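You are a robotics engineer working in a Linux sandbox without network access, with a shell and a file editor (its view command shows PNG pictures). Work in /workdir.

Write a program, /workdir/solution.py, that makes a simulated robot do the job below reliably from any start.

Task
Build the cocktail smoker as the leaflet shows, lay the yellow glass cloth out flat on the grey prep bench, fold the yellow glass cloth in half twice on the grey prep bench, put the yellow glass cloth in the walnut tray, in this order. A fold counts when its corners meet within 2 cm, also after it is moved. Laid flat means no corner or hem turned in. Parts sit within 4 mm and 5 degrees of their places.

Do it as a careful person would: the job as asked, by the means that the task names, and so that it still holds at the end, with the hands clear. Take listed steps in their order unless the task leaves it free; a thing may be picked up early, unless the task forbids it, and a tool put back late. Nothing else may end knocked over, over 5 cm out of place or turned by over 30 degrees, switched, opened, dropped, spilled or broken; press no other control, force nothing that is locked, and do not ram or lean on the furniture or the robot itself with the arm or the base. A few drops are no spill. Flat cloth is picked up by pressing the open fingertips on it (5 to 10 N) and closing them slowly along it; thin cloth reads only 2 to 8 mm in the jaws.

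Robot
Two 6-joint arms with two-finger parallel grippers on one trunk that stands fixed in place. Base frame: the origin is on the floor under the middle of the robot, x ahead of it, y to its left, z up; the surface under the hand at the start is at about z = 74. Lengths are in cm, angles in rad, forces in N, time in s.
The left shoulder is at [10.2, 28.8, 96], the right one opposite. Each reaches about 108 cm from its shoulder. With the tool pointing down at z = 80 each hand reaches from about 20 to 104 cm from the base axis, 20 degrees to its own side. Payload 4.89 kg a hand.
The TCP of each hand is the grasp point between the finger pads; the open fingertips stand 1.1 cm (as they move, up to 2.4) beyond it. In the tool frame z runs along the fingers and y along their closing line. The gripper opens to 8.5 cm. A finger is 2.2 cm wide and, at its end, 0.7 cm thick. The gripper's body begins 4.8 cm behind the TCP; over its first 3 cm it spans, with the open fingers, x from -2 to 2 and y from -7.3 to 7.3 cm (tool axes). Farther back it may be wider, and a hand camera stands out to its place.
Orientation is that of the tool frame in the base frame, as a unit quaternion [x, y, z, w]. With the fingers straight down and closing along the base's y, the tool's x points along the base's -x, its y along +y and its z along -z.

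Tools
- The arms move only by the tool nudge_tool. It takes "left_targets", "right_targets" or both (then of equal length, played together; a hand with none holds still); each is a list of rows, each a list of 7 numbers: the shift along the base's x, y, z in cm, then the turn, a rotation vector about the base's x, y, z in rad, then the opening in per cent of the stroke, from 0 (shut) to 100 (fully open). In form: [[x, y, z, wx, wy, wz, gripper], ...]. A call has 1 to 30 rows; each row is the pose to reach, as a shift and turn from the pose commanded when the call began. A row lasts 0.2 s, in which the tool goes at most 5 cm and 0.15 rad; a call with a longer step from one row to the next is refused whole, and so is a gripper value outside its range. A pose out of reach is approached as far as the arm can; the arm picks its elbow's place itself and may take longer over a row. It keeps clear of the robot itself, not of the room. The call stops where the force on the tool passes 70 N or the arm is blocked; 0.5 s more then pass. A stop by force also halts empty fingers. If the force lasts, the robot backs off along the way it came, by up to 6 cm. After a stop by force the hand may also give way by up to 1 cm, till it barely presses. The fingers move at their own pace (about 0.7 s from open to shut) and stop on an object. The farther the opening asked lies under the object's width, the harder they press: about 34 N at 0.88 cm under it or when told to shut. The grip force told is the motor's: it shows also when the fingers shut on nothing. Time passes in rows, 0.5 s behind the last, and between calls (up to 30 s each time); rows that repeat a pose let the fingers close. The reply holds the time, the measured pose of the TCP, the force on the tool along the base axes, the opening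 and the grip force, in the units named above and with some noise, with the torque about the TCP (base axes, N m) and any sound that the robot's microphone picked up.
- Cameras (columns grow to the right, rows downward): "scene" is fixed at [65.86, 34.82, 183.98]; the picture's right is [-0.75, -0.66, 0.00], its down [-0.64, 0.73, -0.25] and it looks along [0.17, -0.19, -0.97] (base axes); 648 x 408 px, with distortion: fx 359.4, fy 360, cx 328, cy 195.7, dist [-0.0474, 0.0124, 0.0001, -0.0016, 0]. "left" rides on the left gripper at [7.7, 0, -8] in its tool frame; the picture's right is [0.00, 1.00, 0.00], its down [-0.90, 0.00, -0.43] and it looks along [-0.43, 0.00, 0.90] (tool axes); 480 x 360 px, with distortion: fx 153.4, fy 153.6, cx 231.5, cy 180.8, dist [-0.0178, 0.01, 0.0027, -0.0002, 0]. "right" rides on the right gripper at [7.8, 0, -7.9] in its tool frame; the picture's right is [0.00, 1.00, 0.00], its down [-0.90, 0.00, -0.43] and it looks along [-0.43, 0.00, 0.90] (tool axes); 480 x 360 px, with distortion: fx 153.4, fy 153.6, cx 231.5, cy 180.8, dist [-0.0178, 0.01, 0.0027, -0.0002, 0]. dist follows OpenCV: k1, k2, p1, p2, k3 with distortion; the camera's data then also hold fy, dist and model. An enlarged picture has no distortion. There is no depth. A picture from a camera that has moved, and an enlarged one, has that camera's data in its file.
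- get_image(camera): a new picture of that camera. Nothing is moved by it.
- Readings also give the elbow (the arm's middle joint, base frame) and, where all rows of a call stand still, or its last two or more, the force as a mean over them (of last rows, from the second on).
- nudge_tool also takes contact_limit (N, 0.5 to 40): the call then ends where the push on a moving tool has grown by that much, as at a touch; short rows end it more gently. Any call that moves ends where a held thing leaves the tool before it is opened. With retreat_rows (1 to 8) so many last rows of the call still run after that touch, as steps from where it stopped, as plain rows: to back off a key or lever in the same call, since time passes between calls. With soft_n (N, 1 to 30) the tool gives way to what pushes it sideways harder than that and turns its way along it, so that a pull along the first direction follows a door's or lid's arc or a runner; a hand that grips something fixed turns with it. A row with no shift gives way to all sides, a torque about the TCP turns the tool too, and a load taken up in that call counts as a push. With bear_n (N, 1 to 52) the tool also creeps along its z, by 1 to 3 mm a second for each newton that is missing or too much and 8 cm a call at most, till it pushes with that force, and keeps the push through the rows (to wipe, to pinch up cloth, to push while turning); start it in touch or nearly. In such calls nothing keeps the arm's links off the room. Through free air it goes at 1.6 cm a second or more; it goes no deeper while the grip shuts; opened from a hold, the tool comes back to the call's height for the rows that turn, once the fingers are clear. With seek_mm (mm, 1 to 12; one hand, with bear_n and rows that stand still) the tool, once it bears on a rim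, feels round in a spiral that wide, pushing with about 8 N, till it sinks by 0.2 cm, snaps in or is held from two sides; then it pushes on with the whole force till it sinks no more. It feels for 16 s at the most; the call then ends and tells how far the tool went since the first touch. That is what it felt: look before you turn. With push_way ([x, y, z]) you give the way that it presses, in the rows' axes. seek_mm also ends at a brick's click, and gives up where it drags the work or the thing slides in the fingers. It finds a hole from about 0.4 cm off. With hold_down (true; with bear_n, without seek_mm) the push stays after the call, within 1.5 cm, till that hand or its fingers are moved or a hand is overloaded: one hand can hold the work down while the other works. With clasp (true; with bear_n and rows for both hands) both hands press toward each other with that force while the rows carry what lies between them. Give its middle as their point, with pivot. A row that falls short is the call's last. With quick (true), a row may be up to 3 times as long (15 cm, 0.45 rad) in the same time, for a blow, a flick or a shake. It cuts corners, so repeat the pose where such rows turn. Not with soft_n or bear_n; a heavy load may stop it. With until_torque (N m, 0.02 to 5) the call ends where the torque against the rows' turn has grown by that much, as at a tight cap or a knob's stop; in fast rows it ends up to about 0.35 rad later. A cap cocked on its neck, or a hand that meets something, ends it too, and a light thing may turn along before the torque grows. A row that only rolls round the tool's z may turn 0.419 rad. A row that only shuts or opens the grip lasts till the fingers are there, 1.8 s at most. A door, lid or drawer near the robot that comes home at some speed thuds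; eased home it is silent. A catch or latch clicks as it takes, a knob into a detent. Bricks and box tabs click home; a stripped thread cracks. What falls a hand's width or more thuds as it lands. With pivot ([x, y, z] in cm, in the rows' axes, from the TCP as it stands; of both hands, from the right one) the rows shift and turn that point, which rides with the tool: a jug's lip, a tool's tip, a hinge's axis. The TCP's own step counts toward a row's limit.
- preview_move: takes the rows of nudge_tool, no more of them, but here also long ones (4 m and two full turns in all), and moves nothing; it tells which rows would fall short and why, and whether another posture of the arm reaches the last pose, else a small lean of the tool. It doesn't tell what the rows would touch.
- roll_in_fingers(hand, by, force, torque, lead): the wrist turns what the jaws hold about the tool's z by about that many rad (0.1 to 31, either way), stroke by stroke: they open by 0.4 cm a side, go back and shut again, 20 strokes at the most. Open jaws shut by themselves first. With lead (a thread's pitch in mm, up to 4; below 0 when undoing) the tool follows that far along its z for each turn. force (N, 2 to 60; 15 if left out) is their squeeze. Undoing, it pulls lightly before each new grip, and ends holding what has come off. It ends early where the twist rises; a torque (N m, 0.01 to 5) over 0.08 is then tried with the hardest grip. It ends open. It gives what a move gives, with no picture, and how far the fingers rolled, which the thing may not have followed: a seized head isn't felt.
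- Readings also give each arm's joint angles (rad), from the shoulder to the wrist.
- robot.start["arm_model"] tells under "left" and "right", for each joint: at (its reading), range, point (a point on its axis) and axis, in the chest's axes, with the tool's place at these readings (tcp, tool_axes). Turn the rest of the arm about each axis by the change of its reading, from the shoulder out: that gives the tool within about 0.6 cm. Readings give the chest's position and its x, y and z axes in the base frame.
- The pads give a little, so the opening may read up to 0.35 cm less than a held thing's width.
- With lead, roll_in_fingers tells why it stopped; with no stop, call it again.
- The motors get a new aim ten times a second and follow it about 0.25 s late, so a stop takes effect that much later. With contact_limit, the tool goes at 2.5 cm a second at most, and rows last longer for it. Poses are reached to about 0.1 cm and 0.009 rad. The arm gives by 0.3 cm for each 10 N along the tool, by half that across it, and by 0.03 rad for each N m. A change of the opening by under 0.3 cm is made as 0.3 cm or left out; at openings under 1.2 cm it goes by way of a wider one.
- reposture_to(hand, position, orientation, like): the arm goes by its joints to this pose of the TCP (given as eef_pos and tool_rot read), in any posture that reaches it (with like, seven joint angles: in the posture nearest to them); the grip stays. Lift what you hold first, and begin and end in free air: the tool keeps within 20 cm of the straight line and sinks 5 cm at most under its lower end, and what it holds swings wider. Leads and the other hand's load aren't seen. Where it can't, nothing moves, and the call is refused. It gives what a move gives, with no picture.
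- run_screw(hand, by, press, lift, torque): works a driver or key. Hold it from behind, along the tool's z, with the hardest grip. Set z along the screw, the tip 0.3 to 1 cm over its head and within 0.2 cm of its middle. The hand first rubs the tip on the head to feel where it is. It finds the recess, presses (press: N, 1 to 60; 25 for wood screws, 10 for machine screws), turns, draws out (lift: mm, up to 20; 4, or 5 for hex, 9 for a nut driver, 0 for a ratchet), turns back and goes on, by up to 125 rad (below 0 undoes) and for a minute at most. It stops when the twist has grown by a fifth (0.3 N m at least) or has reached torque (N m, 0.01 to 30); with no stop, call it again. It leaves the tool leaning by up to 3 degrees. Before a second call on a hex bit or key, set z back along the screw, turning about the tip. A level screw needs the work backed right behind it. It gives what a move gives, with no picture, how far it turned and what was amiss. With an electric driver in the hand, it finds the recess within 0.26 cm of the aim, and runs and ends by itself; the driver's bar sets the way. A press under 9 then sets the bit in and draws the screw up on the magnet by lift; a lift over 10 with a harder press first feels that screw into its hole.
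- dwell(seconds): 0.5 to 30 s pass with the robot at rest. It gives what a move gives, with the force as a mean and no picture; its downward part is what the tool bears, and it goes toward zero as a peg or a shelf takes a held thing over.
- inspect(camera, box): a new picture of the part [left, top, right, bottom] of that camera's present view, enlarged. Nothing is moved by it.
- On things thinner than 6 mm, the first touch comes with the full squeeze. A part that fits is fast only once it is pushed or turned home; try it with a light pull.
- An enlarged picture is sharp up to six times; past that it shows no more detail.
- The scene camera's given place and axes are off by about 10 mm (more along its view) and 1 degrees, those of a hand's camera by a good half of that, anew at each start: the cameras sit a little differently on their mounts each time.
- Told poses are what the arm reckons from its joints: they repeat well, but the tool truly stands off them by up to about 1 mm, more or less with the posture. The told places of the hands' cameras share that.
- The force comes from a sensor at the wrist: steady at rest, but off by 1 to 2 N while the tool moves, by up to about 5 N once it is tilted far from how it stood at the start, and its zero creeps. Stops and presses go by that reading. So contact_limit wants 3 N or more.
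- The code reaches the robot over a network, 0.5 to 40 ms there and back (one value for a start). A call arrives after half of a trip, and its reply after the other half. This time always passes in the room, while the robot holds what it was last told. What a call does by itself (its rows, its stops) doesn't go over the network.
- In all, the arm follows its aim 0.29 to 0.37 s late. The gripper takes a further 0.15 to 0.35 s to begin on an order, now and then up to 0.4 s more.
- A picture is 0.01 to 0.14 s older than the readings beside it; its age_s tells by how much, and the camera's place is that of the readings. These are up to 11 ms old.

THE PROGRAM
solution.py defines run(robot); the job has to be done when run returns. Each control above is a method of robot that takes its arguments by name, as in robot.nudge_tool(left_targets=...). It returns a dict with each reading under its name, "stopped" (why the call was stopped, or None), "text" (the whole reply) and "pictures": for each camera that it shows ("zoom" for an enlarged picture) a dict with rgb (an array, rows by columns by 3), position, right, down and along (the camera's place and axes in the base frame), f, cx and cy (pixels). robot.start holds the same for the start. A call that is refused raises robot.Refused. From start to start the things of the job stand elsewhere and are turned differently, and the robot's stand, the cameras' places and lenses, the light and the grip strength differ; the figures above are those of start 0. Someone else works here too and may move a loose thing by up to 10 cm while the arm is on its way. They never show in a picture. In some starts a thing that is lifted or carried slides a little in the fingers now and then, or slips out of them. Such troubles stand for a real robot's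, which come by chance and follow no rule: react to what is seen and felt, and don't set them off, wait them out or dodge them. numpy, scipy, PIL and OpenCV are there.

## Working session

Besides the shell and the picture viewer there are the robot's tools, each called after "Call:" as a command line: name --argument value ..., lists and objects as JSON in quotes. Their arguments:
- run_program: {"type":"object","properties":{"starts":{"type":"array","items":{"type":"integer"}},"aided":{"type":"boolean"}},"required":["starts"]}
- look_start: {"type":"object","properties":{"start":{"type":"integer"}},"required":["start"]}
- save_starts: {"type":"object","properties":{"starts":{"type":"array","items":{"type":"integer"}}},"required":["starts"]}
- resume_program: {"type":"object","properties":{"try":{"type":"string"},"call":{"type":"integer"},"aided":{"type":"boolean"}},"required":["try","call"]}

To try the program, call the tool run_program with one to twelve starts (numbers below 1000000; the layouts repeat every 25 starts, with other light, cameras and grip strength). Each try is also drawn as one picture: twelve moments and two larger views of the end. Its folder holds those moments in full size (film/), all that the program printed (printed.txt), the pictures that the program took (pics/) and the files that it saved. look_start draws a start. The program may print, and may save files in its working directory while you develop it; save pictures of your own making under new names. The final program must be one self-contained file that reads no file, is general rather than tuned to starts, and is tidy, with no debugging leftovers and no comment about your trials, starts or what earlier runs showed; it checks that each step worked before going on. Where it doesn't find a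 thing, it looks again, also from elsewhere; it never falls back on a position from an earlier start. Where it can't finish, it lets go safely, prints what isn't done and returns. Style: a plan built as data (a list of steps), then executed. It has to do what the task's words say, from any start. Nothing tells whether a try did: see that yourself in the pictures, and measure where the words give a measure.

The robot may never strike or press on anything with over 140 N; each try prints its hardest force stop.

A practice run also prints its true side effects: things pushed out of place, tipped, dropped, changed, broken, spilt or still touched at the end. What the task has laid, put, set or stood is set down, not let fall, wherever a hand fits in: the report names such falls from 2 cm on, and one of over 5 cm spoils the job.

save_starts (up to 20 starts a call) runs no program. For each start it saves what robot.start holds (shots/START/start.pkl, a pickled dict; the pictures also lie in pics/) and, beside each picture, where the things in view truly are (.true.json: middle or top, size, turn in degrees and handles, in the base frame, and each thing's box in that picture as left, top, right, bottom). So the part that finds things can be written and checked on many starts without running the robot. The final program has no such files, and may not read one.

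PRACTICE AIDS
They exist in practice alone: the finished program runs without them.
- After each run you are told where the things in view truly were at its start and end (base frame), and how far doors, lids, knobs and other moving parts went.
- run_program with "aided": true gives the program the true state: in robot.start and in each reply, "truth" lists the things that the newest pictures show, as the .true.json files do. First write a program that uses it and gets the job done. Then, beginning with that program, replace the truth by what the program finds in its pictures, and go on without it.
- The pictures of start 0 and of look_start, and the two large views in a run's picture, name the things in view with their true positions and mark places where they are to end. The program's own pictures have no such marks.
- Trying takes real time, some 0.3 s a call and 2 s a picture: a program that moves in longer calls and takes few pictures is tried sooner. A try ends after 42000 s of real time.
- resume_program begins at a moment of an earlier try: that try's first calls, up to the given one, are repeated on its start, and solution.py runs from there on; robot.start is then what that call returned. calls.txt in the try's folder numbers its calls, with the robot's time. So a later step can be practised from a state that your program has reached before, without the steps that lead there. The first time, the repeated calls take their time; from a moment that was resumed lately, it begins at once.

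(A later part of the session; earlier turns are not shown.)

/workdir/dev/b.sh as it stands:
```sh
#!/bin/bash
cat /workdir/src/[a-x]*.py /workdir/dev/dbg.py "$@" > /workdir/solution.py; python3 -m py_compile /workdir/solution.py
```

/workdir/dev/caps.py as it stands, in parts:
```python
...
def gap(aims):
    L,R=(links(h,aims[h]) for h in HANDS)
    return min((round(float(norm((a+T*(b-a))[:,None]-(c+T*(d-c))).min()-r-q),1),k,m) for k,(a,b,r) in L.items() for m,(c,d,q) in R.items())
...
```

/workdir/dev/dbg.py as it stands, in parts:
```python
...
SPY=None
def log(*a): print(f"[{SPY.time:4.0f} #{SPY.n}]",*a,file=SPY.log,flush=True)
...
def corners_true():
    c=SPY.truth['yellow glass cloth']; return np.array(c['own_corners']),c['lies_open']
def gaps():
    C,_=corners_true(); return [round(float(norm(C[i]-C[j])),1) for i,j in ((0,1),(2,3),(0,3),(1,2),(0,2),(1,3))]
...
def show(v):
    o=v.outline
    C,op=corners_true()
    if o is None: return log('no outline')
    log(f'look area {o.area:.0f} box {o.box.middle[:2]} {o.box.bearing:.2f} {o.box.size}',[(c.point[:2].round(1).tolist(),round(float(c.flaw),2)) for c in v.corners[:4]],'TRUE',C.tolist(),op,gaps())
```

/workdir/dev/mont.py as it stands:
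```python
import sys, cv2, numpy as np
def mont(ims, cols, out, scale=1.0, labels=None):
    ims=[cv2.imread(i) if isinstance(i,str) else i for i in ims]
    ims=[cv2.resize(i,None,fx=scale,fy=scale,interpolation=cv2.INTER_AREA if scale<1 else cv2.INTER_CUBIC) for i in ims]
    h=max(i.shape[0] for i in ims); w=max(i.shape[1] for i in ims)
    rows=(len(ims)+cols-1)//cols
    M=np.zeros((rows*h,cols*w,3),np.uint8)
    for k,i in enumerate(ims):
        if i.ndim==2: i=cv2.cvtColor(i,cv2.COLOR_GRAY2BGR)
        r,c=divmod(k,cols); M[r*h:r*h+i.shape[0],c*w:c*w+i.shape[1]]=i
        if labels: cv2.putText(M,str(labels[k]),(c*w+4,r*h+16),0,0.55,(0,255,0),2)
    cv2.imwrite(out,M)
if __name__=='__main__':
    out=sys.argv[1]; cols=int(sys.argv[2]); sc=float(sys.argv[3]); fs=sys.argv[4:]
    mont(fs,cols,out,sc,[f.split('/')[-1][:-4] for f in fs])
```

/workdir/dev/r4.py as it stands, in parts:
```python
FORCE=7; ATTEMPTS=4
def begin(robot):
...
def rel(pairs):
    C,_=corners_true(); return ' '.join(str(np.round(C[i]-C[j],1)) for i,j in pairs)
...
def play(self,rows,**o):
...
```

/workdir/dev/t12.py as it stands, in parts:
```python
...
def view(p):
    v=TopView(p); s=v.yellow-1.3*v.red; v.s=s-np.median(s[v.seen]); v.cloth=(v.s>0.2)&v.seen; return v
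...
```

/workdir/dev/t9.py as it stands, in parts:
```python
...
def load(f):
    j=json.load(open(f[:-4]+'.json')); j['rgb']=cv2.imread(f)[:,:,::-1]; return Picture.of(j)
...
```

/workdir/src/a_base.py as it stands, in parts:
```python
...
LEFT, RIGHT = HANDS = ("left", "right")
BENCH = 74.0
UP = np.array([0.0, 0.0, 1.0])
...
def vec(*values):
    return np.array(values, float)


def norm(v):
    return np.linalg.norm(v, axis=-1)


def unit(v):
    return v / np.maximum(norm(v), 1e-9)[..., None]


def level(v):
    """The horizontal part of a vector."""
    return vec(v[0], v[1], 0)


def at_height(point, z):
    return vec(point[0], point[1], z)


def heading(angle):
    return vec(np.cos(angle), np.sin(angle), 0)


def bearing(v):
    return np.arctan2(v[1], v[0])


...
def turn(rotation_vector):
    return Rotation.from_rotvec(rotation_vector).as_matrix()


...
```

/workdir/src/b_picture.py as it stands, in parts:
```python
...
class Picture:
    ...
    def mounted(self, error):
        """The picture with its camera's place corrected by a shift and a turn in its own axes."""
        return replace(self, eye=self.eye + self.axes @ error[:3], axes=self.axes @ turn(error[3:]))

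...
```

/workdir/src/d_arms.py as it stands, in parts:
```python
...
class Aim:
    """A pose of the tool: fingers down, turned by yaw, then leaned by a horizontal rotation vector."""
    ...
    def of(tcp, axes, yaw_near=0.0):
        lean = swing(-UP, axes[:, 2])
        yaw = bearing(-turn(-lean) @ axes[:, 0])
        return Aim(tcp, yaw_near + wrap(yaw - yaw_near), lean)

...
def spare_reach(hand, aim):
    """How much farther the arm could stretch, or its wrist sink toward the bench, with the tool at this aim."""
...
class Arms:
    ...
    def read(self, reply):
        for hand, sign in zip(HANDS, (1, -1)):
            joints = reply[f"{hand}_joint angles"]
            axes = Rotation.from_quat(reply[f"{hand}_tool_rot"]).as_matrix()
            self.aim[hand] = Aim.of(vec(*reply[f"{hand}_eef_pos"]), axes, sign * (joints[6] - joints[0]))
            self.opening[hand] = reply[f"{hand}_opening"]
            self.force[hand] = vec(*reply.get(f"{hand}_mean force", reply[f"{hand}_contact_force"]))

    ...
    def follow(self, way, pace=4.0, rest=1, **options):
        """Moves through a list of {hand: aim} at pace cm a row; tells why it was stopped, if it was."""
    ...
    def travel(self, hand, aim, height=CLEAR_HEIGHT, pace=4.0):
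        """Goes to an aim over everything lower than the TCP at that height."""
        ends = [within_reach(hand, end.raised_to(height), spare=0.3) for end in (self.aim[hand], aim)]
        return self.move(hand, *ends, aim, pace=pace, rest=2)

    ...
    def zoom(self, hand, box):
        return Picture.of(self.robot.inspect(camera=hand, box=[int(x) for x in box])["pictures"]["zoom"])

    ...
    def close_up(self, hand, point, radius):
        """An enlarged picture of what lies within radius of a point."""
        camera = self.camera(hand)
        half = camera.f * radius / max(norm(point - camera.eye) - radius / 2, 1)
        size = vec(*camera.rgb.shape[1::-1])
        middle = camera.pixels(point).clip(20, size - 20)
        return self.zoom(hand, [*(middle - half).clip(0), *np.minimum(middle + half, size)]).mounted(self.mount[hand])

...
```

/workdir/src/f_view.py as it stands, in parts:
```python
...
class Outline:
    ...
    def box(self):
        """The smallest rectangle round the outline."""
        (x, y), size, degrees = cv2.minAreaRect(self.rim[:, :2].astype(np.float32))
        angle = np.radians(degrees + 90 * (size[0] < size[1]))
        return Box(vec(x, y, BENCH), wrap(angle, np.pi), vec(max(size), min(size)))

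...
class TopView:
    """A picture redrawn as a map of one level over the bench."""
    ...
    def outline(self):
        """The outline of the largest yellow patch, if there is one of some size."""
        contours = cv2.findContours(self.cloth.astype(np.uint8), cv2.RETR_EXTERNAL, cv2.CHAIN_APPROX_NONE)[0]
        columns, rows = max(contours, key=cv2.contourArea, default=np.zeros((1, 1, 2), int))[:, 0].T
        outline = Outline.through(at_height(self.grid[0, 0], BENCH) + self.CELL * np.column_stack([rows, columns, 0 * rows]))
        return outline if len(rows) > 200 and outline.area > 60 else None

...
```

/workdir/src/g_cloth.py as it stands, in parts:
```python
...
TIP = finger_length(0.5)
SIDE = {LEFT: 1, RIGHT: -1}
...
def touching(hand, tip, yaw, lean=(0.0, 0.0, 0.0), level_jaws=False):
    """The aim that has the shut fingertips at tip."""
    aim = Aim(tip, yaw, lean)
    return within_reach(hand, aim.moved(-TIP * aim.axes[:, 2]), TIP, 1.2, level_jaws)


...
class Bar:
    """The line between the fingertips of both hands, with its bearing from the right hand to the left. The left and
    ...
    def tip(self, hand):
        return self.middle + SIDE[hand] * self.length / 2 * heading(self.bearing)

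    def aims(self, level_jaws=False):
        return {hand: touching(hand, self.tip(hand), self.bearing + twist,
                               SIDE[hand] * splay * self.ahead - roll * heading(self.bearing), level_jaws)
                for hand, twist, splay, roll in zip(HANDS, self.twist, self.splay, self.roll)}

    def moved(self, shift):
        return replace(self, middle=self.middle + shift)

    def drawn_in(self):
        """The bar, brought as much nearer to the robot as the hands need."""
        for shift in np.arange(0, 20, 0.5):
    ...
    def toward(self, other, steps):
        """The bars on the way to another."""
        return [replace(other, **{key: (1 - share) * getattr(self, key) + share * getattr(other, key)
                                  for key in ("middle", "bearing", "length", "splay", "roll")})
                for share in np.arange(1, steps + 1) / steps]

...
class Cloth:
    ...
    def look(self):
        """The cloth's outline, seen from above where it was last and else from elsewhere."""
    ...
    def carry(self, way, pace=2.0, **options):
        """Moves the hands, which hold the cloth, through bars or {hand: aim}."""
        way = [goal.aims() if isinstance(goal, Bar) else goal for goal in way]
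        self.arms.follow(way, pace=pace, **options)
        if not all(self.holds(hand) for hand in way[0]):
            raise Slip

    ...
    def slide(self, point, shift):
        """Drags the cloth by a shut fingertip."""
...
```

```bash
cd /workdir && cat > dev/ik.py <<'E'
exec(open('/workdir/dev/caps.py').read())
import pickle
from scipy.optimize import least_squares
_M=pickle.load(open('/workdir/shots/0/start.pkl','rb'))['arm_model']
def fk(h,q):
    m=_M[h]; R=np.eye(3); t=np.zeros(3)
    for a,p,at,v in zip(m['axis'],m['point'],m['at'],q):
        r=turn(vec(*a)*(v-at)); p=vec(*p); t=t+R@(p-r@p); R=R@r
    return R@vec(*m['tcp'])+t+vec(0,0,96),R@np.array(m['tool_axes']).T
def ik(h,aim,q0=None):
    q0=np.array(_M[h]['at']) if q0 is None else q0
    def res(q):
        p,R=fk(h,q); return np.r_[p-aim.tcp,30*Rotation.from_matrix(R@aim.axes.T).as_rotvec(),q[2],1e-3*(q-q0)]
    r=least_squares(res,q0); return r.x,norm(r.fun[:6])
def ikpath(h,aims,q0=None):
    q=q0; out=[]; last=Aim.of(*fk(h,np.array(_M[h]['at']) if q is None else q)) if q is None else None
    for a in aims:
        for s in ((.25,.5,.75,1) if last is not None else (1,)):
            q,e=ik(h,last.toward(a,s) if last is not None else a,q)
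        last=a; lo,hi=np.array(_M[h]['range']).T
        out.append((q,e,np.delete(np.minimum(q-lo,hi-q),2).min()))
    return out
E
python3 - <<'E'
import re
p='/workdir/src/g_cloth.py'; s=open(p).read()
old=s[s.index("    def aims(self, level_jaws=False):"):s.index("    def moved(self, shift):")]
new='''    def aims(self, level_jaws=False):
        aims = {}
        for hand, twist, splay, roll in zip(HANDS, self.twist, self.splay, self.roll):
            upright = Aim(self.tip(hand), self.bearing + twist)
            axes = turn(-roll * heading(self.bearing)) @ turn(SIDE[hand] * splay * self.ahead) @ upright.axes
            aim = Aim.of(upright.tcp, axes, upright.yaw)
            aims[hand] = touching(hand, aim.tcp, aim.yaw, aim.lean, level_jaws)
        return aims

'''
open(p,'w').write(s.replace(old,new))
E
cat > dev/t14.py <<'E'
exec(open('/workdir/dev/ik.py').read())
np.set_printoptions(precision=2)
for edge in (57,62):
  for y in (-4,4,12,20):
    for sp in (0.25,):
        bar=lambda x,z,r:Bar(vec(edge+x,y,74+z),np.pi/2,10,vec(-np.pi,0),vec(sp,sp),vec(r,r))
        way=[bar(-3,22,.3),bar(-4.5,8,1.2),bar(-4.5,.8,1.2),bar(0,.3,1.2),bar(5,13,.6),bar(20,39,0),bar(-2,39,0),bar(-2,33,0),bar(27,17.5,0),bar(5,2,1.2)]
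        A=[b.aims() for b in way]
        print(edge,y,sp,'gap',[gap(a)[0] for a in A], min(gap(a) for a in A))
        for h in HANDS:
            o=ikpath(h,[a[h] for a in A]); print('    ',h,'margin',np.array([x[2] for x in o]),'err',round(max(x[1] for x in o),2),o[2][0])
E
python3 dev/t14.py
```

```text
57 -4 0.25 gap [7.9, 7.9, 4.8, 7.3, 7.9, 7.9, 7.9, 7.9, 7.9, 7.9] (4.8, 'elbow', 'elbow')
     left margin [0.94 0.46 0.35 0.41 0.87 0.4  1.31 1.38 0.65 0.51] err 0.0 [ 0.66  1.14  0.    2.09  4.41  1.94 -1.33]
     right margin [0.82 0.26 0.14 0.23 0.73 0.63 1.4  1.26 0.83 0.36] err 0.0 [ 0.47  1.17 -0.    2.25  4.62  1.76 -1.4 ]
57 4 0.25 gap [7.9, 7.9, 4.8, 7.3, 7.9, 7.9, 7.9, 7.9, 7.9, 7.9] (4.8, 'elbow', 'elbow')
     left margin [0.82 0.26 0.14 0.23 0.73 0.63 1.4  1.26 0.83 0.36] err 0.0 [ 0.47  1.17 -0.    2.25  4.62  1.76 -1.4 ]
     right margin [0.94 0.46 0.35 0.41 0.87 0.4  1.31 1.38 0.65 0.51] err 0.0 [ 0.66  1.14 -0.    2.09  4.41  1.94 -1.33]
57 12 0.25 gap [7.9, 7.9, 7.9, 7.9, 7.9, 8.0, 7.9, 7.9, 7.9, 7.9] (7.9, 'fing', 'fing')
     left margin [ 0.72  0.06 -0.06  0.06  0.62  0.76  1.33  1.18  0.94  0.22] err 0.0 [ 0.21  1.24  0.    2.37  4.83  1.51 -1.5 ]
     right margin [1.1  0.66 0.56 0.6  1.04 0.36 1.15 1.3  0.32 0.68] err 0.0 [ 0.8   1.13  0.    1.92  4.21  2.07 -1.27]
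57 20 0.25 gap [7.9, 7.9, 7.9, 7.9, 7.9, 8.1, 7.9, 7.9, 8.0, 7.9] (7.9, 'fing', 'fing')
     left margin [ 0.66 -0.12 -0.23 -0.06  0.55  0.83  1.28  1.14  1.01  0.13] err 0.0 [-0.14  1.34  0.    2.47  4.99  1.19 -1.62]
     right margin [1.29 0.8  0.76 0.77 1.23 0.38 0.94 1.1  0.36 0.78] err 0.0 [ 0.91  1.16 -0.    1.71  4.01  2.16 -1.22]
62 -4 0.25 gap [7.9, 7.9, 7.7, 7.9, 7.9, 8.0, 7.9, 7.9, 7.9, 7.9] (7.7, 'elbow', 'elbow')
     left margin [1.05 0.53 0.42 0.49 0.99 0.34 1.17 1.32 0.32 0.6 ] err 0.0 [ 0.59  1.13  0.    2.01  4.34  1.87 -1.36]
     right margin [0.93 0.36 0.24 0.33 0.86 0.36 1.29 1.39 0.49 0.46] err 0.0 [ 0.41  1.15  0.    2.16  4.52  1.7  -1.43]
62 4 0.25 gap [7.9, 7.9, 7.7, 7.9, 7.9, 8.0, 7.9, 7.9, 7.9, 7.9] (7.7, 'elbow', 'elbow')
     left margin [0.93 0.36 0.24 0.33 0.86 0.36 1.29 1.39 0.49 0.46] err 0.0 [ 0.41  1.15  0.    2.16  4.52  1.7  -1.43]
     right margin [1.05 0.53 0.42 0.49 0.99 0.33 1.17 1.32 0.32 0.6 ] err 0.0 [ 0.59  1.13  0.    2.01  4.34  1.87 -1.36]
62 12 0.25 gap [7.9, 7.9, 7.9, 7.9, 7.9, 8.1, 7.9, 7.9, 8.0, 7.9] (7.9, 'fing', 'fing')
     left margin [0.84 0.2  0.08 0.2  0.76 0.44 1.38 1.31 0.65 0.35] err 0.0 [ 0.17  1.19 -0.    2.28  4.68  1.48 -1.51]
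     right margin [1.21 0.7  0.61 0.66 1.16 0.37 1.01 1.16 0.31 0.75] err 0.0 [ 0.73  1.14 -0.    1.84  4.16  2.   -1.3 ]
62 20 0.25 gap [7.9, 7.9, 7.9, 7.9, 7.9, 8.2, 7.9, 7.9, 8.1, 7.9] (7.9, 'fing', 'fing')
     left margin [ 0.78  0.09 -0.03  0.11  0.68  0.54  1.4   1.26  0.74  0.28] err 0.0 [-0.11  1.24  0.    2.37  4.8   1.22 -1.61]
     right margin [1.4  0.87 0.77 0.74 1.21 0.31 0.77 0.95 0.32 0.75] err 0.0 [ 0.84  1.18 -0.    1.64  3.97  2.1  -1.25]
```

```bash
cd /workdir && cat > dev/t14.py <<'E'
exec(open('/workdir/dev/ik.py').read())
np.set_printoptions(precision=2)
for edge in (56.8,):
 for r in (1.1,1.2):
  for y in (0,6,12,16):
    for sp in ((0.25,.25),(0.12,0.12),(0,.3),(-.15,.45),(-.3,.6)):
        bar=lambda x,z,r:Bar(vec(edge+x,y,74+z),np.pi/2,10,vec(-np.pi,0),vec(*sp),vec(r,r))
        way=[bar(-3,22,.3),bar(-3.5,-.5,r),bar(0,.3,r)]
        A=[b.aims() for b in way]
        print(r,y,sp,'gap',gap(A[1]),gap(A[2]),[(h,np.array([x[2] for x in ikpath(h,[a[h] for a in A])][1:])) for h in HANDS])
E
python3 dev/t14.py
```

```text
1.1 0 (0.25, 0.25) gap (4.7, 'elbow', 'elbow') (7.6, 'elbow', 'elbow') [('left', array([0.37, 0.44])), ('right', array([0.37, 0.44]))]
1.1 0 (0.12, 0.12) gap (1.4, 'elbow', 'elbow') (4.1, 'elbow', 'elbow') [('left', array([0.48, 0.55])), ('right', array([0.48, 0.55]))]
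1.1 0 (0, 0.3) gap (4.4, 'elbow', 'elbow') (5.6, 'w3', 'w3') [('left', array([0.61, 0.66])), ('right', array([0.33, 0.41]))]
1.1 0 (-0.15, 0.45) gap (5.4, 'w3', 'w3') (5.4, 'w3', 'w3') [('left', array([0.6 , 0.64])), ('right', array([0.24, 0.33]))]
1.1 0 (-0.3, 0.6) gap (5.1, 'w3', 'w3') (5.1, 'w3', 'w3') [('left', array([0.44, 0.47])), ('right', array([0.19, 0.29]))]
1.1 6 (0.25, 0.25) gap (7.9, 'fing', 'fing') (7.9, 'fing', 'fing') [('left', array([0.22, 0.31])), ('right', array([0.52, 0.58]))]
1.1 6 (0.12, 0.12) gap (4.8, 'w3', 'w3') (4.8, 'w3', 'w3') [('left', array([0.32, 0.4 ])), ('right', array([0.65, 0.69]))]
1.1 6 (0, 0.3) gap (2.4, 'elbow', 'elbow') (5.1, 'elbow', 'elbow') [('left', array([0.44, 0.5 ])), ('right', array([0.48, 0.54]))]
1.1 6 (-0.15, 0.45) gap (3.4, 'elbow', 'elbow') (5.4, 'w3', 'w3') [('left', array([0.61, 0.66])), ('right', array([0.37, 0.45]))]
1.1 6 (-0.3, 0.6) gap (5.1, 'w3', 'w3') (5.1, 'w3', 'w3') [('left', array([0.5 , 0.54])), ('right', array([0.3 , 0.38]))]
1.1 12 (0.25, 0.25) gap (7.9, 'fing', 'fing') (7.9, 'fing', 'fing') [('left', array([0.08, 0.19])), ('right', array([0.67, 0.72]))]
1.1 12 (0.12, 0.12) gap (4.8, 'w3', 'w3') (4.8, 'w3', 'w3') [('left', array([0.16, 0.26])), ('right', array([0.79, 0.83]))]
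1.1 12 (0, 0.3) gap (5.6, 'w3', 'w3') (5.6, 'w3', 'w3') [('left', array([0.26, 0.35])), ('right', array([0.63, 0.68]))]
1.1 12 (-0.15, 0.45) gap (3.4, 'elbow', 'elbow') (5.4, 'w3', 'w3') [('left', array([0.42, 0.49])), ('right', array([0.51, 0.57]))]
1.1 12 (-0.3, 0.6) gap (3.1, 'elbow', 'elbow') (5.1, 'w3', 'w3') [('left', array([0.59, 0.63])), ('right', array([0.42, 0.49]))]
1.1 16 (0.25, 0.25) gap (7.9, 'fing', 'fing') (7.9, 'fing', 'fing') [('left', array([-0.01,  0.13])), ('right', array([0.77, 0.81]))]
1.1 16 (0.12, 0.12) gap (4.8, 'w3', 'w3') (4.8, 'w3', 'w3') [('left', array([0.06, 0.18])), ('right', array([0.75, 0.79]))]
1.1 16 (0, 0.3) gap (5.6, 'w3', 'w3') (5.6, 'w3', 'w3') [('left', array([0.15, 0.25])), ('right', array([0.72, 0.77]))]
1.1 16 (-0.15, 0.45) gap (5.4, 'w3', 'w3') (5.4, 'w3', 'w3') [('left', array([0.29, 0.38])), ('right', array([0.6 , 0.65]))]
1.1 16 (-0.3, 0.6) gap (3.7, 'elbow', 'elbow') (5.1, 'w3', 'w3') [('left', array([0.46, 0.53])), ('right', array([0.5 , 0.56]))]
1.2 0 (0.25, 0.25) gap (2.5, 'elbow', 'elbow') (5.5, 'elbow', 'elbow') [('left', array([0.24, 0.31])), ('right', array([0.24, 0.31]))]
1.2 0 (0.12, 0.12) gap (-1.0, 'elbow', 'elbow') (1.8, 'elbow', 'elbow') [('left', array([0.35, 0.41])), ('right', array([0.35, 0.41]))]
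1.2 0 (0, 0.3) gap (2.4, 'elbow', 'elbow') (4.6, 'elbow', 'elbow') [('left', array([0.47, 0.52])), ('right', array([0.21, 0.28]))]
1.2 0 (-0.15, 0.45) gap (5.4, 'w3', 'w3') (5.4, 'w3', 'w3') [('left', array([0.55, 0.59])), ('right', array([0.12, 0.21]))]
1.2 0 (-0.3, 0.6) gap (5.1, 'w3', 'w3') (5.1, 'w3', 'w3') [('left', array([0.38, 0.41])), ('right', array([0.08, 0.17]))]
1.2 6 (0.25, 0.25) gap (7.2, 'elbow', 'elbow') (7.9, 'fing', 'fing') [('left', array([0.09, 0.18])), ('right', array([0.4 , 0.45]))]
1.2 6 (0.12, 0.12) gap (3.4, 'elbow', 'elbow') (4.8, 'w3', 'w3') [('left', array([0.19, 0.26])), ('right', array([0.51, 0.56]))]
1.2 6 (0, 0.3) gap (0.2, 'elbow', 'elbow') (2.9, 'elbow', 'elbow') [('left', array([0.3 , 0.36])), ('right', array([0.36, 0.42]))]
1.2 6 (-0.15, 0.45) gap (1.2, 'elbow', 'elbow') (3.7, 'elbow', 'elbow') [('left', array([0.46, 0.51])), ('right', array([0.26, 0.33]))]
1.2 6 (-0.3, 0.6) gap (5.1, 'w3', 'w3') (5.1, 'w3', 'w3') [('left', array([0.45, 0.49])), ('right', array([0.19, 0.27]))]
1.2 12 (0.25, 0.25) gap (7.9, 'fing', 'fing') (7.9, 'fing', 'fing') [('left', array([-0.06,  0.06])), ('right', array([0.55, 0.59]))]
1.2 12 (0.12, 0.12) gap (4.8, 'w3', 'w3') (4.8, 'w3', 'w3') [('left', array([0.02, 0.12])), ('right', array([0.67, 0.71]))]
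1.2 12 (0, 0.3) gap (5.6, 'w3', 'w3') (5.6, 'w3', 'w3') [('left', array([0.12, 0.21])), ('right', array([0.51, 0.56]))]
1.2 12 (-0.15, 0.45) gap (1.5, 'elbow', 'elbow') (4.0, 'elbow', 'elbow') [('left', array([0.27, 0.34])), ('right', array([0.4 , 0.46]))]
1.2 12 (-0.3, 0.6) gap (0.9, 'elbow', 'elbow') (3.6, 'elbow', 'elbow') [('left', array([0.45, 0.5 ])), ('right', array([0.32, 0.39]))]
1.2 16 (0.25, 0.25) gap (7.9, 'fing', 'fing') (7.9, 'fing', 'fing') [('left', array([-0.14, -0.01])), ('right', array([0.65, 0.69]))]
1.2 16 (0.12, 0.12) gap (4.8, 'w3', 'w3') (4.8, 'w3', 'w3') [('left', array([-0.08,  0.04])), ('right', array([0.69, 0.74]))]
1.2 16 (0, 0.3) gap (5.6, 'w3', 'w3') (5.6, 'w3', 'w3') [('left', array([0.01, 0.11])), ('right', array([0.6 , 0.65]))]
1.2 16 (-0.15, 0.45) gap (5.4, 'w3', 'w3') (5.4, 'w3', 'w3') [('left', array([0.15, 0.23])), ('right', array([0.49, 0.54]))]
1.2 16 (-0.3, 0.6) gap (1.9, 'elbow', 'elbow') (4.4, 'elbow', 'elbow') [('left', array([0.31, 0.38])), ('right', array([0.4 , 0.46]))]
```

```bash
cd /workdir && cat > dev/r8.py <<'E'
import json
def farthest(outline,direction): return outline.rim[(outline.rim@direction).argmax()]
def near_end(outline,axis):
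    side=np.cross(UP,axis)
    return [farthest(outline,-axis+s*side) for s in (1,-1)]
def over_edge(cloth,P,length,want):
    for k in range(3):
        o=cloth.view.outline; axis=o.box.axes[0]; far=o.tips[[0,3]]
        a,b=o.tips[[1,2]]; side=np.cross(UP,axis)
        a,b=(p+axis*((far[1]-p)@axis-length) for p in (a,b)); log('end',a,b,bearing(axis))
        need=b[0]-(cloth.edge-want)
        if need<0.7: return a,b,axis
        cloth.slide((a+b)/2+5.5*axis,-axis*(need+0.2)); cloth.look(); print('slid',rel([(3,0),(2,1)]))
def take(cloth,bar):
    arms=cloth.arms
    high=replace(bar.moved(vec(-3,0,22)),roll=vec(.3,.3),length=bar.length+6).aims()
    for h in HANDS:
        arms.grip[h]=6; arms.travel(h,high[h])
    arms.follow([b.aims() for b in (bar.moved(vec(-3.5,0,7)),bar.moved(vec(-3.5,0,0)))],pace=3,rest=0)
    arms.follow([b.aims() for b in (bar.moved(vec(-1.5,0,-.7)),bar.moved(vec(0,0,-.3)))],pace=1.5)
    A=bar.aims()
    arms.play({h:[(A[h],0)]*6 for h in HANDS})
    log('joints',[SPY.last[f'{h}_joint angles'] for h in HANDS],[arms.aim[h].tcp-A[h].tcp for h in HANDS],arms.force); trace('pinched')
def sfold(cloth,P):
    arms=cloth.arms; e=cloth.edge; pt=P.get('pitch',1.1); ins=P.get('inset',1.8)
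    a,b,axis=over_edge(cloth,P,39.6,P.get('over',2.7)); side=np.cross(UP,axis)
    tips=[p-s*ins*side for p,s in ((a,1),(b,-1))]
    tips=[p+axis*(e-0.2-p[0])/axis[0] for p in tips]
    bar=Bar(at_height(sum(tips)/2,BENCH+0.3),np.pi/2,norm(tips[0]-tips[1]),vec(-np.pi,0),vec(.2,.3),vec(pt,pt))
    depth=(bar.middle-b)@axis; inward=(bar.middle-b)@side; skew=bearing(axis); log('depth',depth,inward,skew)
    take(cloth,bar)
    F=39.6-depth; y=bar.middle[1]
    at=lambda x,z,p=0:replace(bar,middle=vec(e+x,y,BENCH+z),bearing=np.pi/2-skew,roll=vec(p,p))
    cloth.carry([bar.moved(3*UP),at(5,13,0.6),at(14,26),at(20,F+2)],pace=3); trace('lifted')
    apex=P.get('apex',17.5)
    cloth.carry([at(-2,F+2),at(-2,F-4),at(14,F-10),at(P.get('far',27),apex)],pace=2.5); trace('turned')
    v=TopView(arms.close_up(LEFT,vec(e+3,y,BENCH),14))
    a2,b2=near_end(v.outline,vec(1,0,0)); axis2=unit(level(vec(e+27,y,0)-(a2+b2)/2)); log('end2',a2,b2,bearing(axis2))
    end=b2+(depth+P.get('short',0))*axis2+inward*np.cross(UP,axis2)
    top=end+(19.6-depth)*axis2
    on=lambda p,q:replace(bar,middle=p,bearing=np.pi/2-skew+bearing(axis2),roll=vec(q,q))
    last=on(end+P.get('zend',1.8)*UP,pt)
    cloth.carry([on(top+apex*UP,0),on((top+end)/2+(apex/2+P.get('arc',2))*UP,0.6),last],pace=1.5); trace('laid')
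    arms.play({h:[(arms.aim[h],1.4)]*4 for h in HANDS})
    arms.follow([{h:arms.aim[h].moved(-4.5*arms.aim[h].axes[:,2]) for h in HANDS}],pace=1.5,rest=0)
    arms.follow([replace(last.moved(vec(-5,0,20)),roll=vec(.3,.3),length=bar.length+6).aims()]); trace('eased')
def run(robot):
    global FORCE,trace
    P=json.load(open('/workdir/dev/par.json'))
    try:
        cloth=begin(robot); arms=cloth.arms; FORCE=P.get('force',7)
        cloth.view=TopView(arms.zoom(LEFT,(70,0,400,250)).mounted(arms.mount[LEFT])); show(cloth.view)
        t0=trace
        def trace(tag,*a):
            t0(tag,*a)
            if tag in P.get('pics',[]): arms.zoom(LEFT,(110,60,350,280)); arms.zoom(RIGHT,(110,60,350,280))
            if tag in('pinched','lifted','turned','laid'): print(tag,arms.opening,rel([(3,0),(2,1)]),corners_true()[0][:2].tolist())
        sfold(cloth,P)
        if P.get('pics'): cloth.look()
        print(P,rel([(1,0),(2,0),(3,0)]),gaps())
    except Exception as e: print('TROUBLE',repr(e)); log(traceback.format_exc())
E
echo '{"pics":["pinched","laid"]}' > dev/par.json; dev/b.sh dev/r4.py dev/r8.py
```

```text
(no output)
```

Call:
resume_program --try "runs/033_start17" --call 92 --aided true

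```text
start 17: the program ran to its end; ended at 260 s after 36 calls; force stops 0; side effects: none; picture: runs/041_start17/film.png
truly, at the start (base frame, cm): serving slate middle [65.4, 36.7, 75.1], turned -10.0 degrees; small rocks glass middle [88.7, 44.4, 78.7], turned 138.0 degrees; oak smoker top middle [92.3, 27.2, 77.0], turned -26.0 degrees; steel burner cup middle [84.0, 28.7, 76.2], turned 91.0 degrees; dark smoker lid middle [77.2, 28.2, 75.7], turned -27.0 degrees; yellow glass cloth middle [81.9, -1.3, 76.0], its own corners [[84.1, -10.0, 74.1], [72.7, -2.2, 74.4], [70.1, -5.6, 74.4], [95.0, 2.1, 74.1]], 34% lying open; grey prep bench top [96.8, 2.3, 74.0], turned -90.0 degrees; cloth tray top [76.7, -36.9, 74.6], turned -103.0 degrees; smoker board middle [86.8, 35.6, 74.4], turned -90.0 degrees; walnut tray middle [76.7, -36.9, 75.3], turned -103.0 degrees
truly, at the end (base frame, cm): serving slate middle [65.4, 36.7, 75.1], turned -10.0 degrees; small rocks glass middle [88.7, 44.4, 78.7], turned 138.0 degrees; oak smoker top middle [92.3, 27.2, 77.0], turned -26.0 degrees; steel burner cup middle [84.0, 28.7, 76.2], turned 91.0 degrees; dark smoker lid middle [77.2, 28.2, 75.7], turned -27.0 degrees; yellow glass cloth middle [66.4, 5.0, 74.6], its own corners [[57.5, -3.0, 74.1], [57.8, -2.5, 74.7], [58.7, -2.5, 74.4], [56.3, 0.6, 73.9]], 27% lying open; grey prep bench top [96.8, 2.3, 74.0], turned -90.0 degrees; cloth tray top [76.7, -36.9, 74.6], turned -103.0 degrees; walnut tray middle [76.7, -36.9, 75.3], turned -103.0 degrees; small white bowl middle [65.3, -62.2, 75.4], turned 180.0 degrees; smoker board middle [86.8, 35.6, 74.4], turned -90.0 degrees
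slid [0.1 0.8 0. ] [ 0.6  0.  -0.2]
pinched {'left': 0.25, 'right': 0.32} [0.1 0.8 0. ] [ 0.9  0.  -0.6] [[93.9, -0.6, 74.3], [54.6, 0.9, 75.5]]
lifted {'left': 0.25, 'right': 0.29} [-4.4  1.2 -1. ] [-0.1  0.  -0.9] [[81.7, -0.2, 76.2], [77.1, 0.8, 115.4]]
turned {'left': 0.25, 'right': 0.29} [-1.1  3.5 -0.1] [ 0.   0.  -0.9] [[57.7, -3.0, 74.1], [84.0, 0.8, 93.7]]
laid {'left': 0.25, 'right': 0.29} [-1.   3.6 -0.2] [ 1.   0.1 -0.6] [[57.5, -3.0, 74.1], [58.1, -2.4, 76.9]]
{'pics': ['pinched', 'laid']} [0.3 0.5 0.6] [1.2 0.5 0.3] [-1.2  3.6 -0.2] [0.8, 4.0, 3.8, 0.9, 1.3, 3.5]
```

```bash
cd /workdir && R=runs/041_start17; cut -c1-250 $R/log.txt; ls $R/pics/*.png | tr '\n' ' '; python3 dev/mont.py view/a.png 3 0.8 $(ls $R/pics/*zoom.png | tail -6)
```

```text
[ 195 #0] look area 545 box [79.77  6.23] -0.04 [40.42 14.49] [([59.9, 14.1], 1.26), ([59.3, 0.4], 1.43), ([99.1, -1.0], 1.59), ([100.5, 12.7], 3.0)] TRUE [[99.1, -0.9, 74.3], [59.3, 0.5, 74.3], [59.9, 0.5, 74.1], [99.2, 0.0, 74.3]] 0.5 [39.8, 39.3, 
[ 195 #0] end [59.82 13.99 74.  ] [59.34  0.51 74.  ] -0.03599608424183742
[ 212 #8] look area 544 box [74.68  6.5 ] -0.03 [40.41 14.39] [([93.9, -0.9], 1.5), ([55.2, 14.2], 1.93), ([54.5, 0.4], 2.68), ([95.2, 13.0], 2.77)] TRUE [[93.9, -0.6, 74.3], [54.3, 0.6, 73.5], [54.9, 0.6, 73.3], [94.0, 0.2, 74.3]] 0.51 [39.6, 39.1, 
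[ 212 #8] end [54.64 14.01 74.  ] [54.2   0.64 74.  ] -0.03273118190345591
[ 212 #8] depth 2.230688315722946 6.690232791751909 -0.03273118190345591
[ 228 #13] joints [[0.356, 1.093, 0.0, 2.255, 4.454, 1.686, -1.415], [0.621, 1.082, 0.0, 2.007, 4.201, 1.827, -1.3]] [array([-0.04, -0.  ,  0.01]), array([0.01, 0.06, 0.1 ])] {'left': array([-2.73, -1.8 ,  1.79]), 'right': array([0.91, 1.25, 1.8 ])}
[ 228 #13] pinched [[93.9, -0.6, 74.3], [54.6, 0.9, 75.5], [55.5, 0.9, 74.9], [94.0, 0.2, 74.3]] 0.5
[ 233 #14] lifted [[81.7, -0.2, 76.2], [77.1, 0.8, 115.4], [77.0, 0.8, 114.5], [77.3, 1.0, 75.2]] 0.05
[ 239 #15] turned [[57.7, -3.0, 74.1], [84.0, 0.8, 93.7], [84.0, 0.8, 92.8], [56.6, 0.5, 74.0]] 0.37
[ 239 #15] end2 [55.75 12.09 74.  ] [57.75 -2.69 74.  ] 0.0938977668427611
[ 245 #16] laid [[57.5, -3.0, 74.1], [58.1, -2.4, 76.9], [59.1, -2.3, 76.3], [56.5, 0.6, 73.9]] 0.27
[ 250 #19] eased [[57.5, -3.0, 74.1], [57.8, -2.5, 74.7], [58.7, -2.5, 74.4], [56.3, 0.6, 73.9]] 0.27
[ 260 #21] look area 288 box [66.36  5.01] 0.03 [20.8  15.49] [([57.7, -2.9], 1.56), ([55.9, 12.5], 2.51), ([77.0, -2.3], 2.59), ([74.7, 12.0], 5.68)] TRUE [[57.5, -3.0, 74.1], [57.8, -2.5, 74.7], [58.7, -2.5, 74.4], [56.3, 0.6, 73.9]] 0.27 [0.8, 4.0
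runs/041_start17/pics/118_zoom.png runs/041_start17/pics/119_left.png runs/041_start17/pics/120_right.png runs/041_start17/pics/121_zoom.png runs/041_start17/pics/131_zoom.png runs/041_start17/pics/138_scene.png runs/041_start17/pics/139_zoom.png runs/041_start17/pics/140_zoom.png runs/041_start17/pics/142_scene.png runs/041_start17/pics/144_scene.png runs/041_start17/pics/145_zoom.png runs/041_start17/pics/147_scene.png runs/041_start17/pics/148_zoom.png runs/041_start17/pics/149_zoom.png runs/041_start17/pics/153_scene.png runs/041_start17/pics/156_zoom.png 
```

View /workdir/view/a.png

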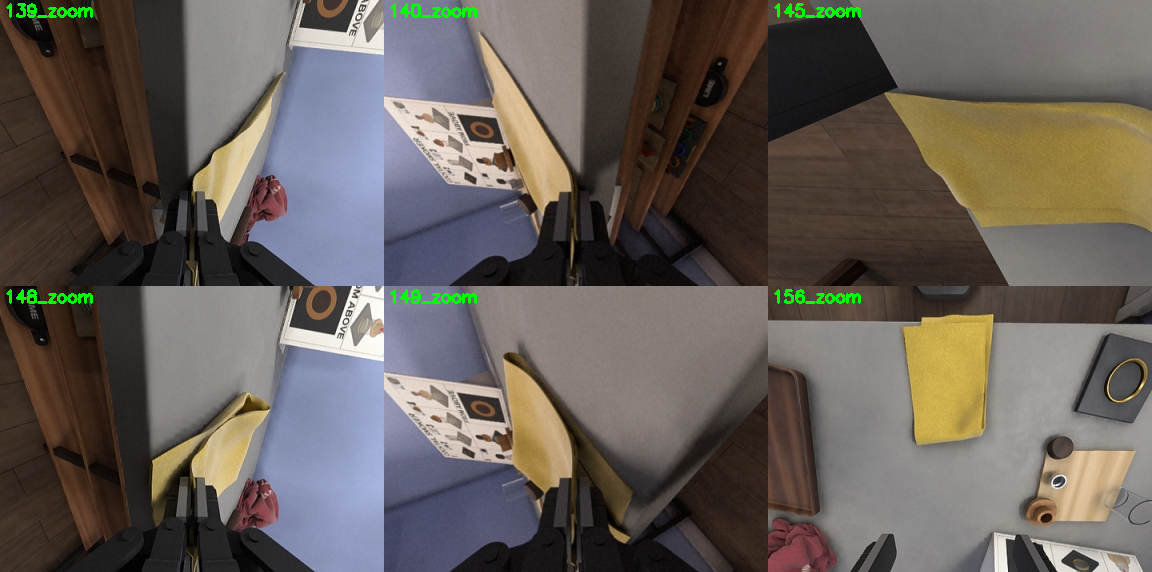

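```bash
cd /workdir && cat > dev/t14.py <<'E'
exec(open('/workdir/dev/ik.py').read())
np.set_printoptions(precision=2)
def raw(bar):
    out={}
    for hand, twist, splay, roll in zip(HANDS, bar.twist, bar.splay, bar.roll):
        u = Aim(bar.tip(hand), bar.bearing + twist)
        axes = turn(-roll * heading(bar.bearing)) @ turn(SIDE[hand] * splay * bar.ahead) @ u.axes
        a=Aim.of(u.tcp,axes,u.yaw); out[hand]=a.moved(-TIP*a.axes[:,2])
    return out
for x in (77,82):
  for y in (0,6,11):
    for sp in ((0.2,.3),(0,.5)):
      print(x,y,sp,end=': ')
      for r in (0,-.3,-.5,-.7):
        A=raw(Bar(vec(x,y,75),np.pi/2,10,vec(-np.pi,0),vec(*sp),vec(r,r)))
        print(r,np.array([spare_reach(h,A[h]) for h in HANDS]).round(1),gap(A)[0],end=' | ')
      print()
for y in (0,6,11):
    for (x,z,r) in ((47,12,.3),(47,12,.5),(49,14,.5)):
        A=raw(Bar(vec(x,y,74+z),np.pi/2,10,vec(-np.pi,0),vec(.2,.3),vec(r,r)))
        print(y,x,z,r,gap(A),[np.round(ikpath(h,[A[h]])[0][2],2) for h in HANDS])
E
python3 dev/t14.py
```

```text
77 0 (0.2, 0.3): 0 [14.9 15.8] 7.9 | -0.3 [7.3 8.5] 7.9 | -0.5 [2.1 3.4] 7.9 | -0.7 [-2.9 -1.6] 7.9 | 
77 0 (0, 0.5): 0 [12.5 13.5] 7.9 | -0.3 [ 4.9 10.9] 7.9 | -0.5 [-0.3  6.1] 7.9 | -0.7 [-5.4  1.3] 7.9 | 
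77 6 (0.2, 0.3): 0 [16.7 13.5] 7.9 | -0.3 [9.3 6.3] 7.9 | -0.5 [4.  1.4] 7.9 | -0.7 [-1.1 -3.5] 7.9 | 
77 6 (0, 0.5): 0 [15.2 13.1] 7.9 | -0.3 [7.2 9. ] 7.9 | -0.5 [1.9 4.3] 7.9 | -0.7 [-3.2 -0.3] 7.9 | 
77 11 (0.2, 0.3): 0 [16.9 11.1] 7.9 | -0.3 [10.7  4.2] 7.9 | -0.5 [ 5.3 -0.6] 7.9 | -0.7 [ 0.1 -5.4] 7.9 | 
77 11 (0, 0.5): 0 [17.  12.8] 7.9 | -0.3 [8.9 7.1] 7.9 | -0.5 [3.5 2.6] 7.9 | -0.7 [-1.7 -1.9] 7.9 | 
82 0 (0.2, 0.3): 0 [10.3 11.3] 7.9 | -0.3 [2.6 3.8] 7.9 | -0.5 [-2.6 -1.4] 7.9 | -0.7 [-7.7 -6.4] 7.9 | 
82 0 (0, 0.5): 0 [ 8. 13.] 7.9 | -0.3 [0.3 6. ] 7.9 | -0.5 [-5.   1.2] 7.9 | -0.7 [-10.   -3.6] 7.9 | 
82 6 (0.2, 0.3): 0 [12.4  8.9] 7.9 | -0.3 [4.5 1.7] 7.9 | -0.5 [-0.8 -3.3] 7.9 | -0.7 [-6.  -8.2] 7.9 | 
82 6 (0, 0.5): 0 [10.5 10.9] 7.9 | -0.3 [2.5 4.2] 7.9 | -0.5 [-2.8 -0.5] 7.9 | -0.7 [-8.  -5.1] 7.9 | 
82 11 (0.2, 0.3): 0 [13.9  6.7] 7.9 | -0.3 [ 5.8 -0.3] 7.9 | -0.5 [ 0.4 -5.2] 7.9 | -0.7 [ -4.9 -10. ] 7.9 | 
82 11 (0, 0.5): 0 [12.3  8.9] 7.9 | -0.3 [4.1 2.5] 7.9 | -0.5 [-1.3 -2.1] 7.9 | -0.7 [-6.6 -6.7] 7.9 | 
0 47 12 0.3 (7.9, 'fing', 'fing') [np.float64(0.64), np.float64(0.59)]
0 47 12 0.5 (7.9, 'fing', 'fing') [np.float64(0.54), np.float64(0.5)]
0 49 14 0.5 (7.9, 'fing', 'fing') [np.float64(0.6), np.float64(0.55)]
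6 47 12 0.3 (7.9, 'fing', 'fing') [np.float64(0.54), np.float64(0.71)]
6 47 12 0.5 (7.9, 'fing', 'fing') [np.float64(0.43), np.float64(0.62)]
6 49 14 0.5 (7.9, 'fing', 'fing') [np.float64(0.48), np.float64(0.67)]
11 47 12 0.3 (7.9, 'fing', 'fing') [np.float64(0.46), np.float64(0.82)]
11 47 12 0.5 (7.9, 'fing', 'fing') [np.float64(0.34), np.float64(0.73)]
11 49 14 0.5 (7.9, 'fing', 'fing') [np.float64(0.4), np.float64(0.78)]
```

```bash
cd /workdir && python3 - <<'E'
s=open('dev/r8.py').read()
a=s.index("    F=39.6-depth; y=bar.middle[1]"); b=s.index("def run(robot):")
s=s[:a]+'''    F=39.6-depth; y=bar.middle[1]
    at=lambda x,z,p=0:replace(bar,middle=vec(e+x,y,BENCH+z),bearing=np.pi/2-skew,roll=vec(p,p))
    cloth.carry([at(-2.5,2.5,1.0),at(-10,10,.55)],pace=1.5); trace('lifted')
    apex=P.get('apex',15.5)
    cloth.carry([at(-5,15,.3),at(3,apex,0)],pace=2); trace('turned')
    v=TopView(arms.close_up(LEFT,vec(e+21,y,BENCH),12))
    b2,a2=near_end(v.outline,vec(-1,0,0)); axis2=unit(level((a2+b2)/2-vec(e-6,y,0))); log('end2',a2,b2,bearing(axis2))
    end=b2-(depth+P.get('short',0))*axis2+inward*np.cross(UP,axis2)
    top=end-(19.8-depth)*axis2
    on=lambda p,q:replace(bar,middle=p,bearing=np.pi/2+skew+bearing(axis2),roll=vec(q,q))
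    last=on(end+P.get('zend',0.9)*UP,P.get('pend',-.45))
    cloth.carry([on((top+end)/2+(apex/2+P.get('arc',2))*UP,-.3),last],pace=1.5); trace('laid')
    arms.play({h:[(arms.aim[h],2.5)]*4 for h in HANDS})
    arms.follow([last.moved(1*axis2+1.5*UP).aims(),last.moved(1*axis2+5*UP).aims()],pace=1.5,rest=0)
    arms.follow([replace(last.moved(vec(-5,0,20)),roll=vec(0,0),length=bar.length+6).aims()]); trace('eased')
'''+s[b:]
open('dev/r8.py','w').write(s)
E
echo '{"pics":["lifted","laid"]}' > dev/par.json; dev/b.sh dev/r4.py dev/r8.py
```

```text
(no output)
```

Call:
resume_program --try "runs/033_start17" --call 92 --aided true

```text
start 17: the program ran to its end; ended at 255 s after 36 calls; force stops 0; side effects: none; picture: runs/042_start17/film.png
truly, at the start (base frame, cm): serving slate middle [65.4, 36.7, 75.1], turned -10.0 degrees; small rocks glass middle [88.7, 44.4, 78.7], turned 138.0 degrees; oak smoker top middle [92.3, 27.2, 77.0], turned -26.0 degrees; steel burner cup middle [84.0, 28.7, 76.2], turned 91.0 degrees; dark smoker lid middle [77.2, 28.2, 75.7], turned -27.0 degrees; yellow glass cloth middle [81.9, -1.3, 76.0], its own corners [[84.1, -10.0, 74.1], [72.7, -2.2, 74.4], [70.1, -5.6, 74.4], [95.0, 2.1, 74.1]], 34% lying open; grey prep bench top [96.8, 2.3, 74.0], turned -90.0 degrees; cloth tray top [76.7, -36.9, 74.6], turned -103.0 degrees; smoker board middle [86.8, 35.6, 74.4], turned -90.0 degrees; walnut tray middle [76.7, -36.9, 75.3], turned -103.0 degrees
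truly, at the end (base frame, cm): serving slate middle [65.4, 36.7, 75.1], turned -10.0 degrees; small rocks glass middle [88.7, 44.4, 78.7], turned 138.0 degrees; oak smoker top middle [92.3, 27.2, 77.0], turned -26.0 degrees; steel burner cup middle [84.0, 28.7, 76.2], turned 91.0 degrees; dark smoker lid middle [77.2, 28.2, 75.7], turned -27.0 degrees; yellow glass cloth middle [72.5, 5.4, 74.4], its own corners [[82.0, -1.7, 74.4], [81.5, -1.6, 74.6], [80.3, -1.4, 75.0], [82.1, -0.9, 74.3]], 27% lying open; grey prep bench top [96.8, 2.3, 74.0], turned -90.0 degrees; cloth tray top [76.7, -36.9, 74.6], turned -103.0 degrees; walnut tray middle [76.7, -36.9, 75.3], turned -103.0 degrees; small white bowl middle [65.3, -62.2, 75.4], turned 180.0 degrees; smoker board middle [86.8, 35.6, 74.4], turned -90.0 degrees
slid [0.1 0.9 0. ] [ 0.6  0.  -0.1]
pinched {'left': 0.29, 'right': 0.32} [0.1 0.9 0. ] [ 0.9  0.2 -0.6] [[93.8, -0.7, 74.3], [54.6, 0.9, 75.6]]
lifted {'left': 0.29, 'right': 0.29} [0.1 0.9 0. ] [ 0.5  0.2 -0.9] [[80.5, -1.7, 74.3], [45.8, 0.8, 85.9]]
turned {'left': 0.29, 'right': 0.29} [0.1 0.9 0. ] [-0.1  0.2 -0.9] [[80.5, -1.7, 74.3], [60.1, 0.9, 91.7]]
laid {'left': 0.29, 'right': 0.29} [ 0.   0.9 -0.2] [-0.4  0.3 -0.6] [[81.0, -1.6, 75.2], [78.9, -1.3, 77.0]]
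{'pics': ['lifted', 'laid']} [-0.5  0.1  0.2] [-1.7  0.3  0.6] [ 0.1  0.8 -0.1] [0.5, 2.0, 0.8, 1.3, 1.8, 1.0]
```

```bash
cd /workdir && R=runs/042_start17; cut -c1-200 $R/log.txt | tail -9; python3 dev/mont.py view/a.png 3 0.8 $(ls $R/pics/*zoom.png | tail -6)
```

```text
[ 212 #8] depth 2.45995841877843 6.598435312590563 -0.03333798315783021
[ 228 #13] joints [[0.361, 1.093, 0.0, 2.251, 4.452, 1.691, -1.405], [0.623, 1.079, 0.0, 2.007, 4.196, 1.834, -1.297]] [array([-0.04, -0.  ,  0.05]), array([0.02, 0.02, 0.14])] {'left': array([-2.55, 
[ 228 #13] pinched [[93.8, -0.7, 74.3], [54.6, 0.9, 75.6], [55.5, 1.1, 75.0], [93.9, 0.2, 74.3]] 0.51
[ 231 #14] lifted [[80.5, -1.7, 74.3], [45.8, 0.8, 85.9], [46.3, 1.0, 85.0], [80.6, -0.8, 74.3]] 0.45
[ 234 #15] turned [[80.5, -1.7, 74.3], [60.1, 0.9, 91.7], [60.0, 1.1, 90.8], [80.6, -0.8, 74.3]] 0.31
[ 234 #15] end2 [82.66 10.93 74.  ] [80.51 -1.67 74.  ] -0.08227833235874162
[ 239 #16] laid [[81.0, -1.6, 75.2], [78.9, -1.3, 77.0], [78.5, -1.0, 76.4], [81.0, -0.7, 75.0]] 0.26
[ 245 #19] eased [[82.0, -1.7, 74.4], [81.5, -1.6, 74.6], [80.3, -1.4, 75.0], [82.1, -0.9, 74.3]] 0.27
[ 255 #21] look area 277 box [72.43  5.43] -0.05 [20.14 14.45] [([63.1, 13.3], 1.76), ([82.9, 12.0], 2.85), ([62.1, -1.3], 3.18), ([81.9, -1.9], 3.25)] TRUE [[82.0, -1.7, 74.4], [81.5, -1.6, 74.6], [8
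```

View /workdir/view/a.png

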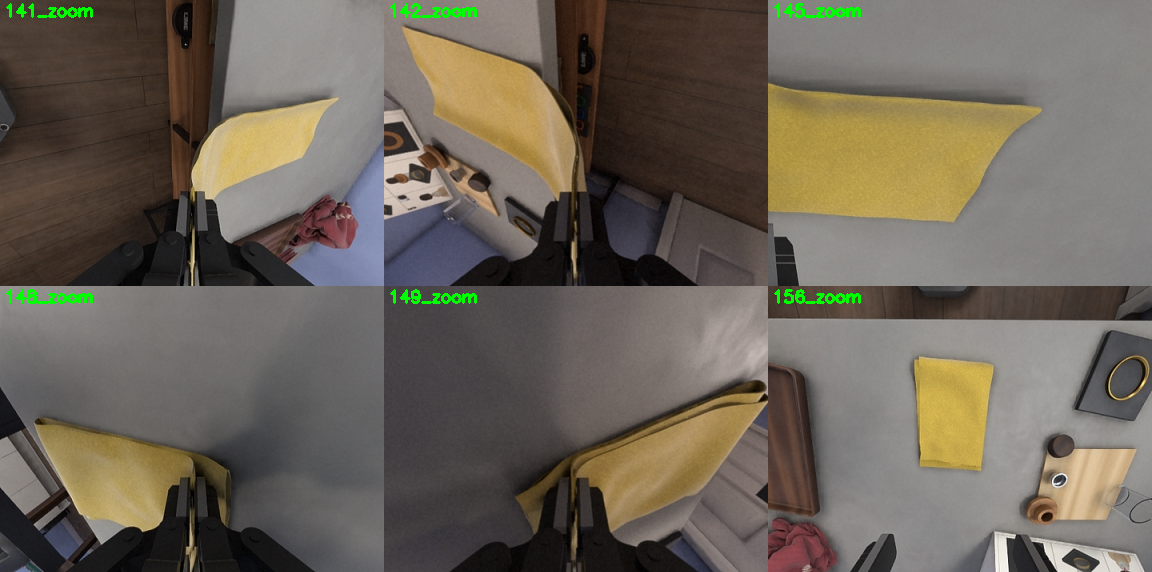

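```bash
cd /workdir && echo '{"zend":1.7,"short":-0.3}' > dev/par.json; dev/b.sh dev/r4.py dev/r8.py
```

```text
(no output)
```

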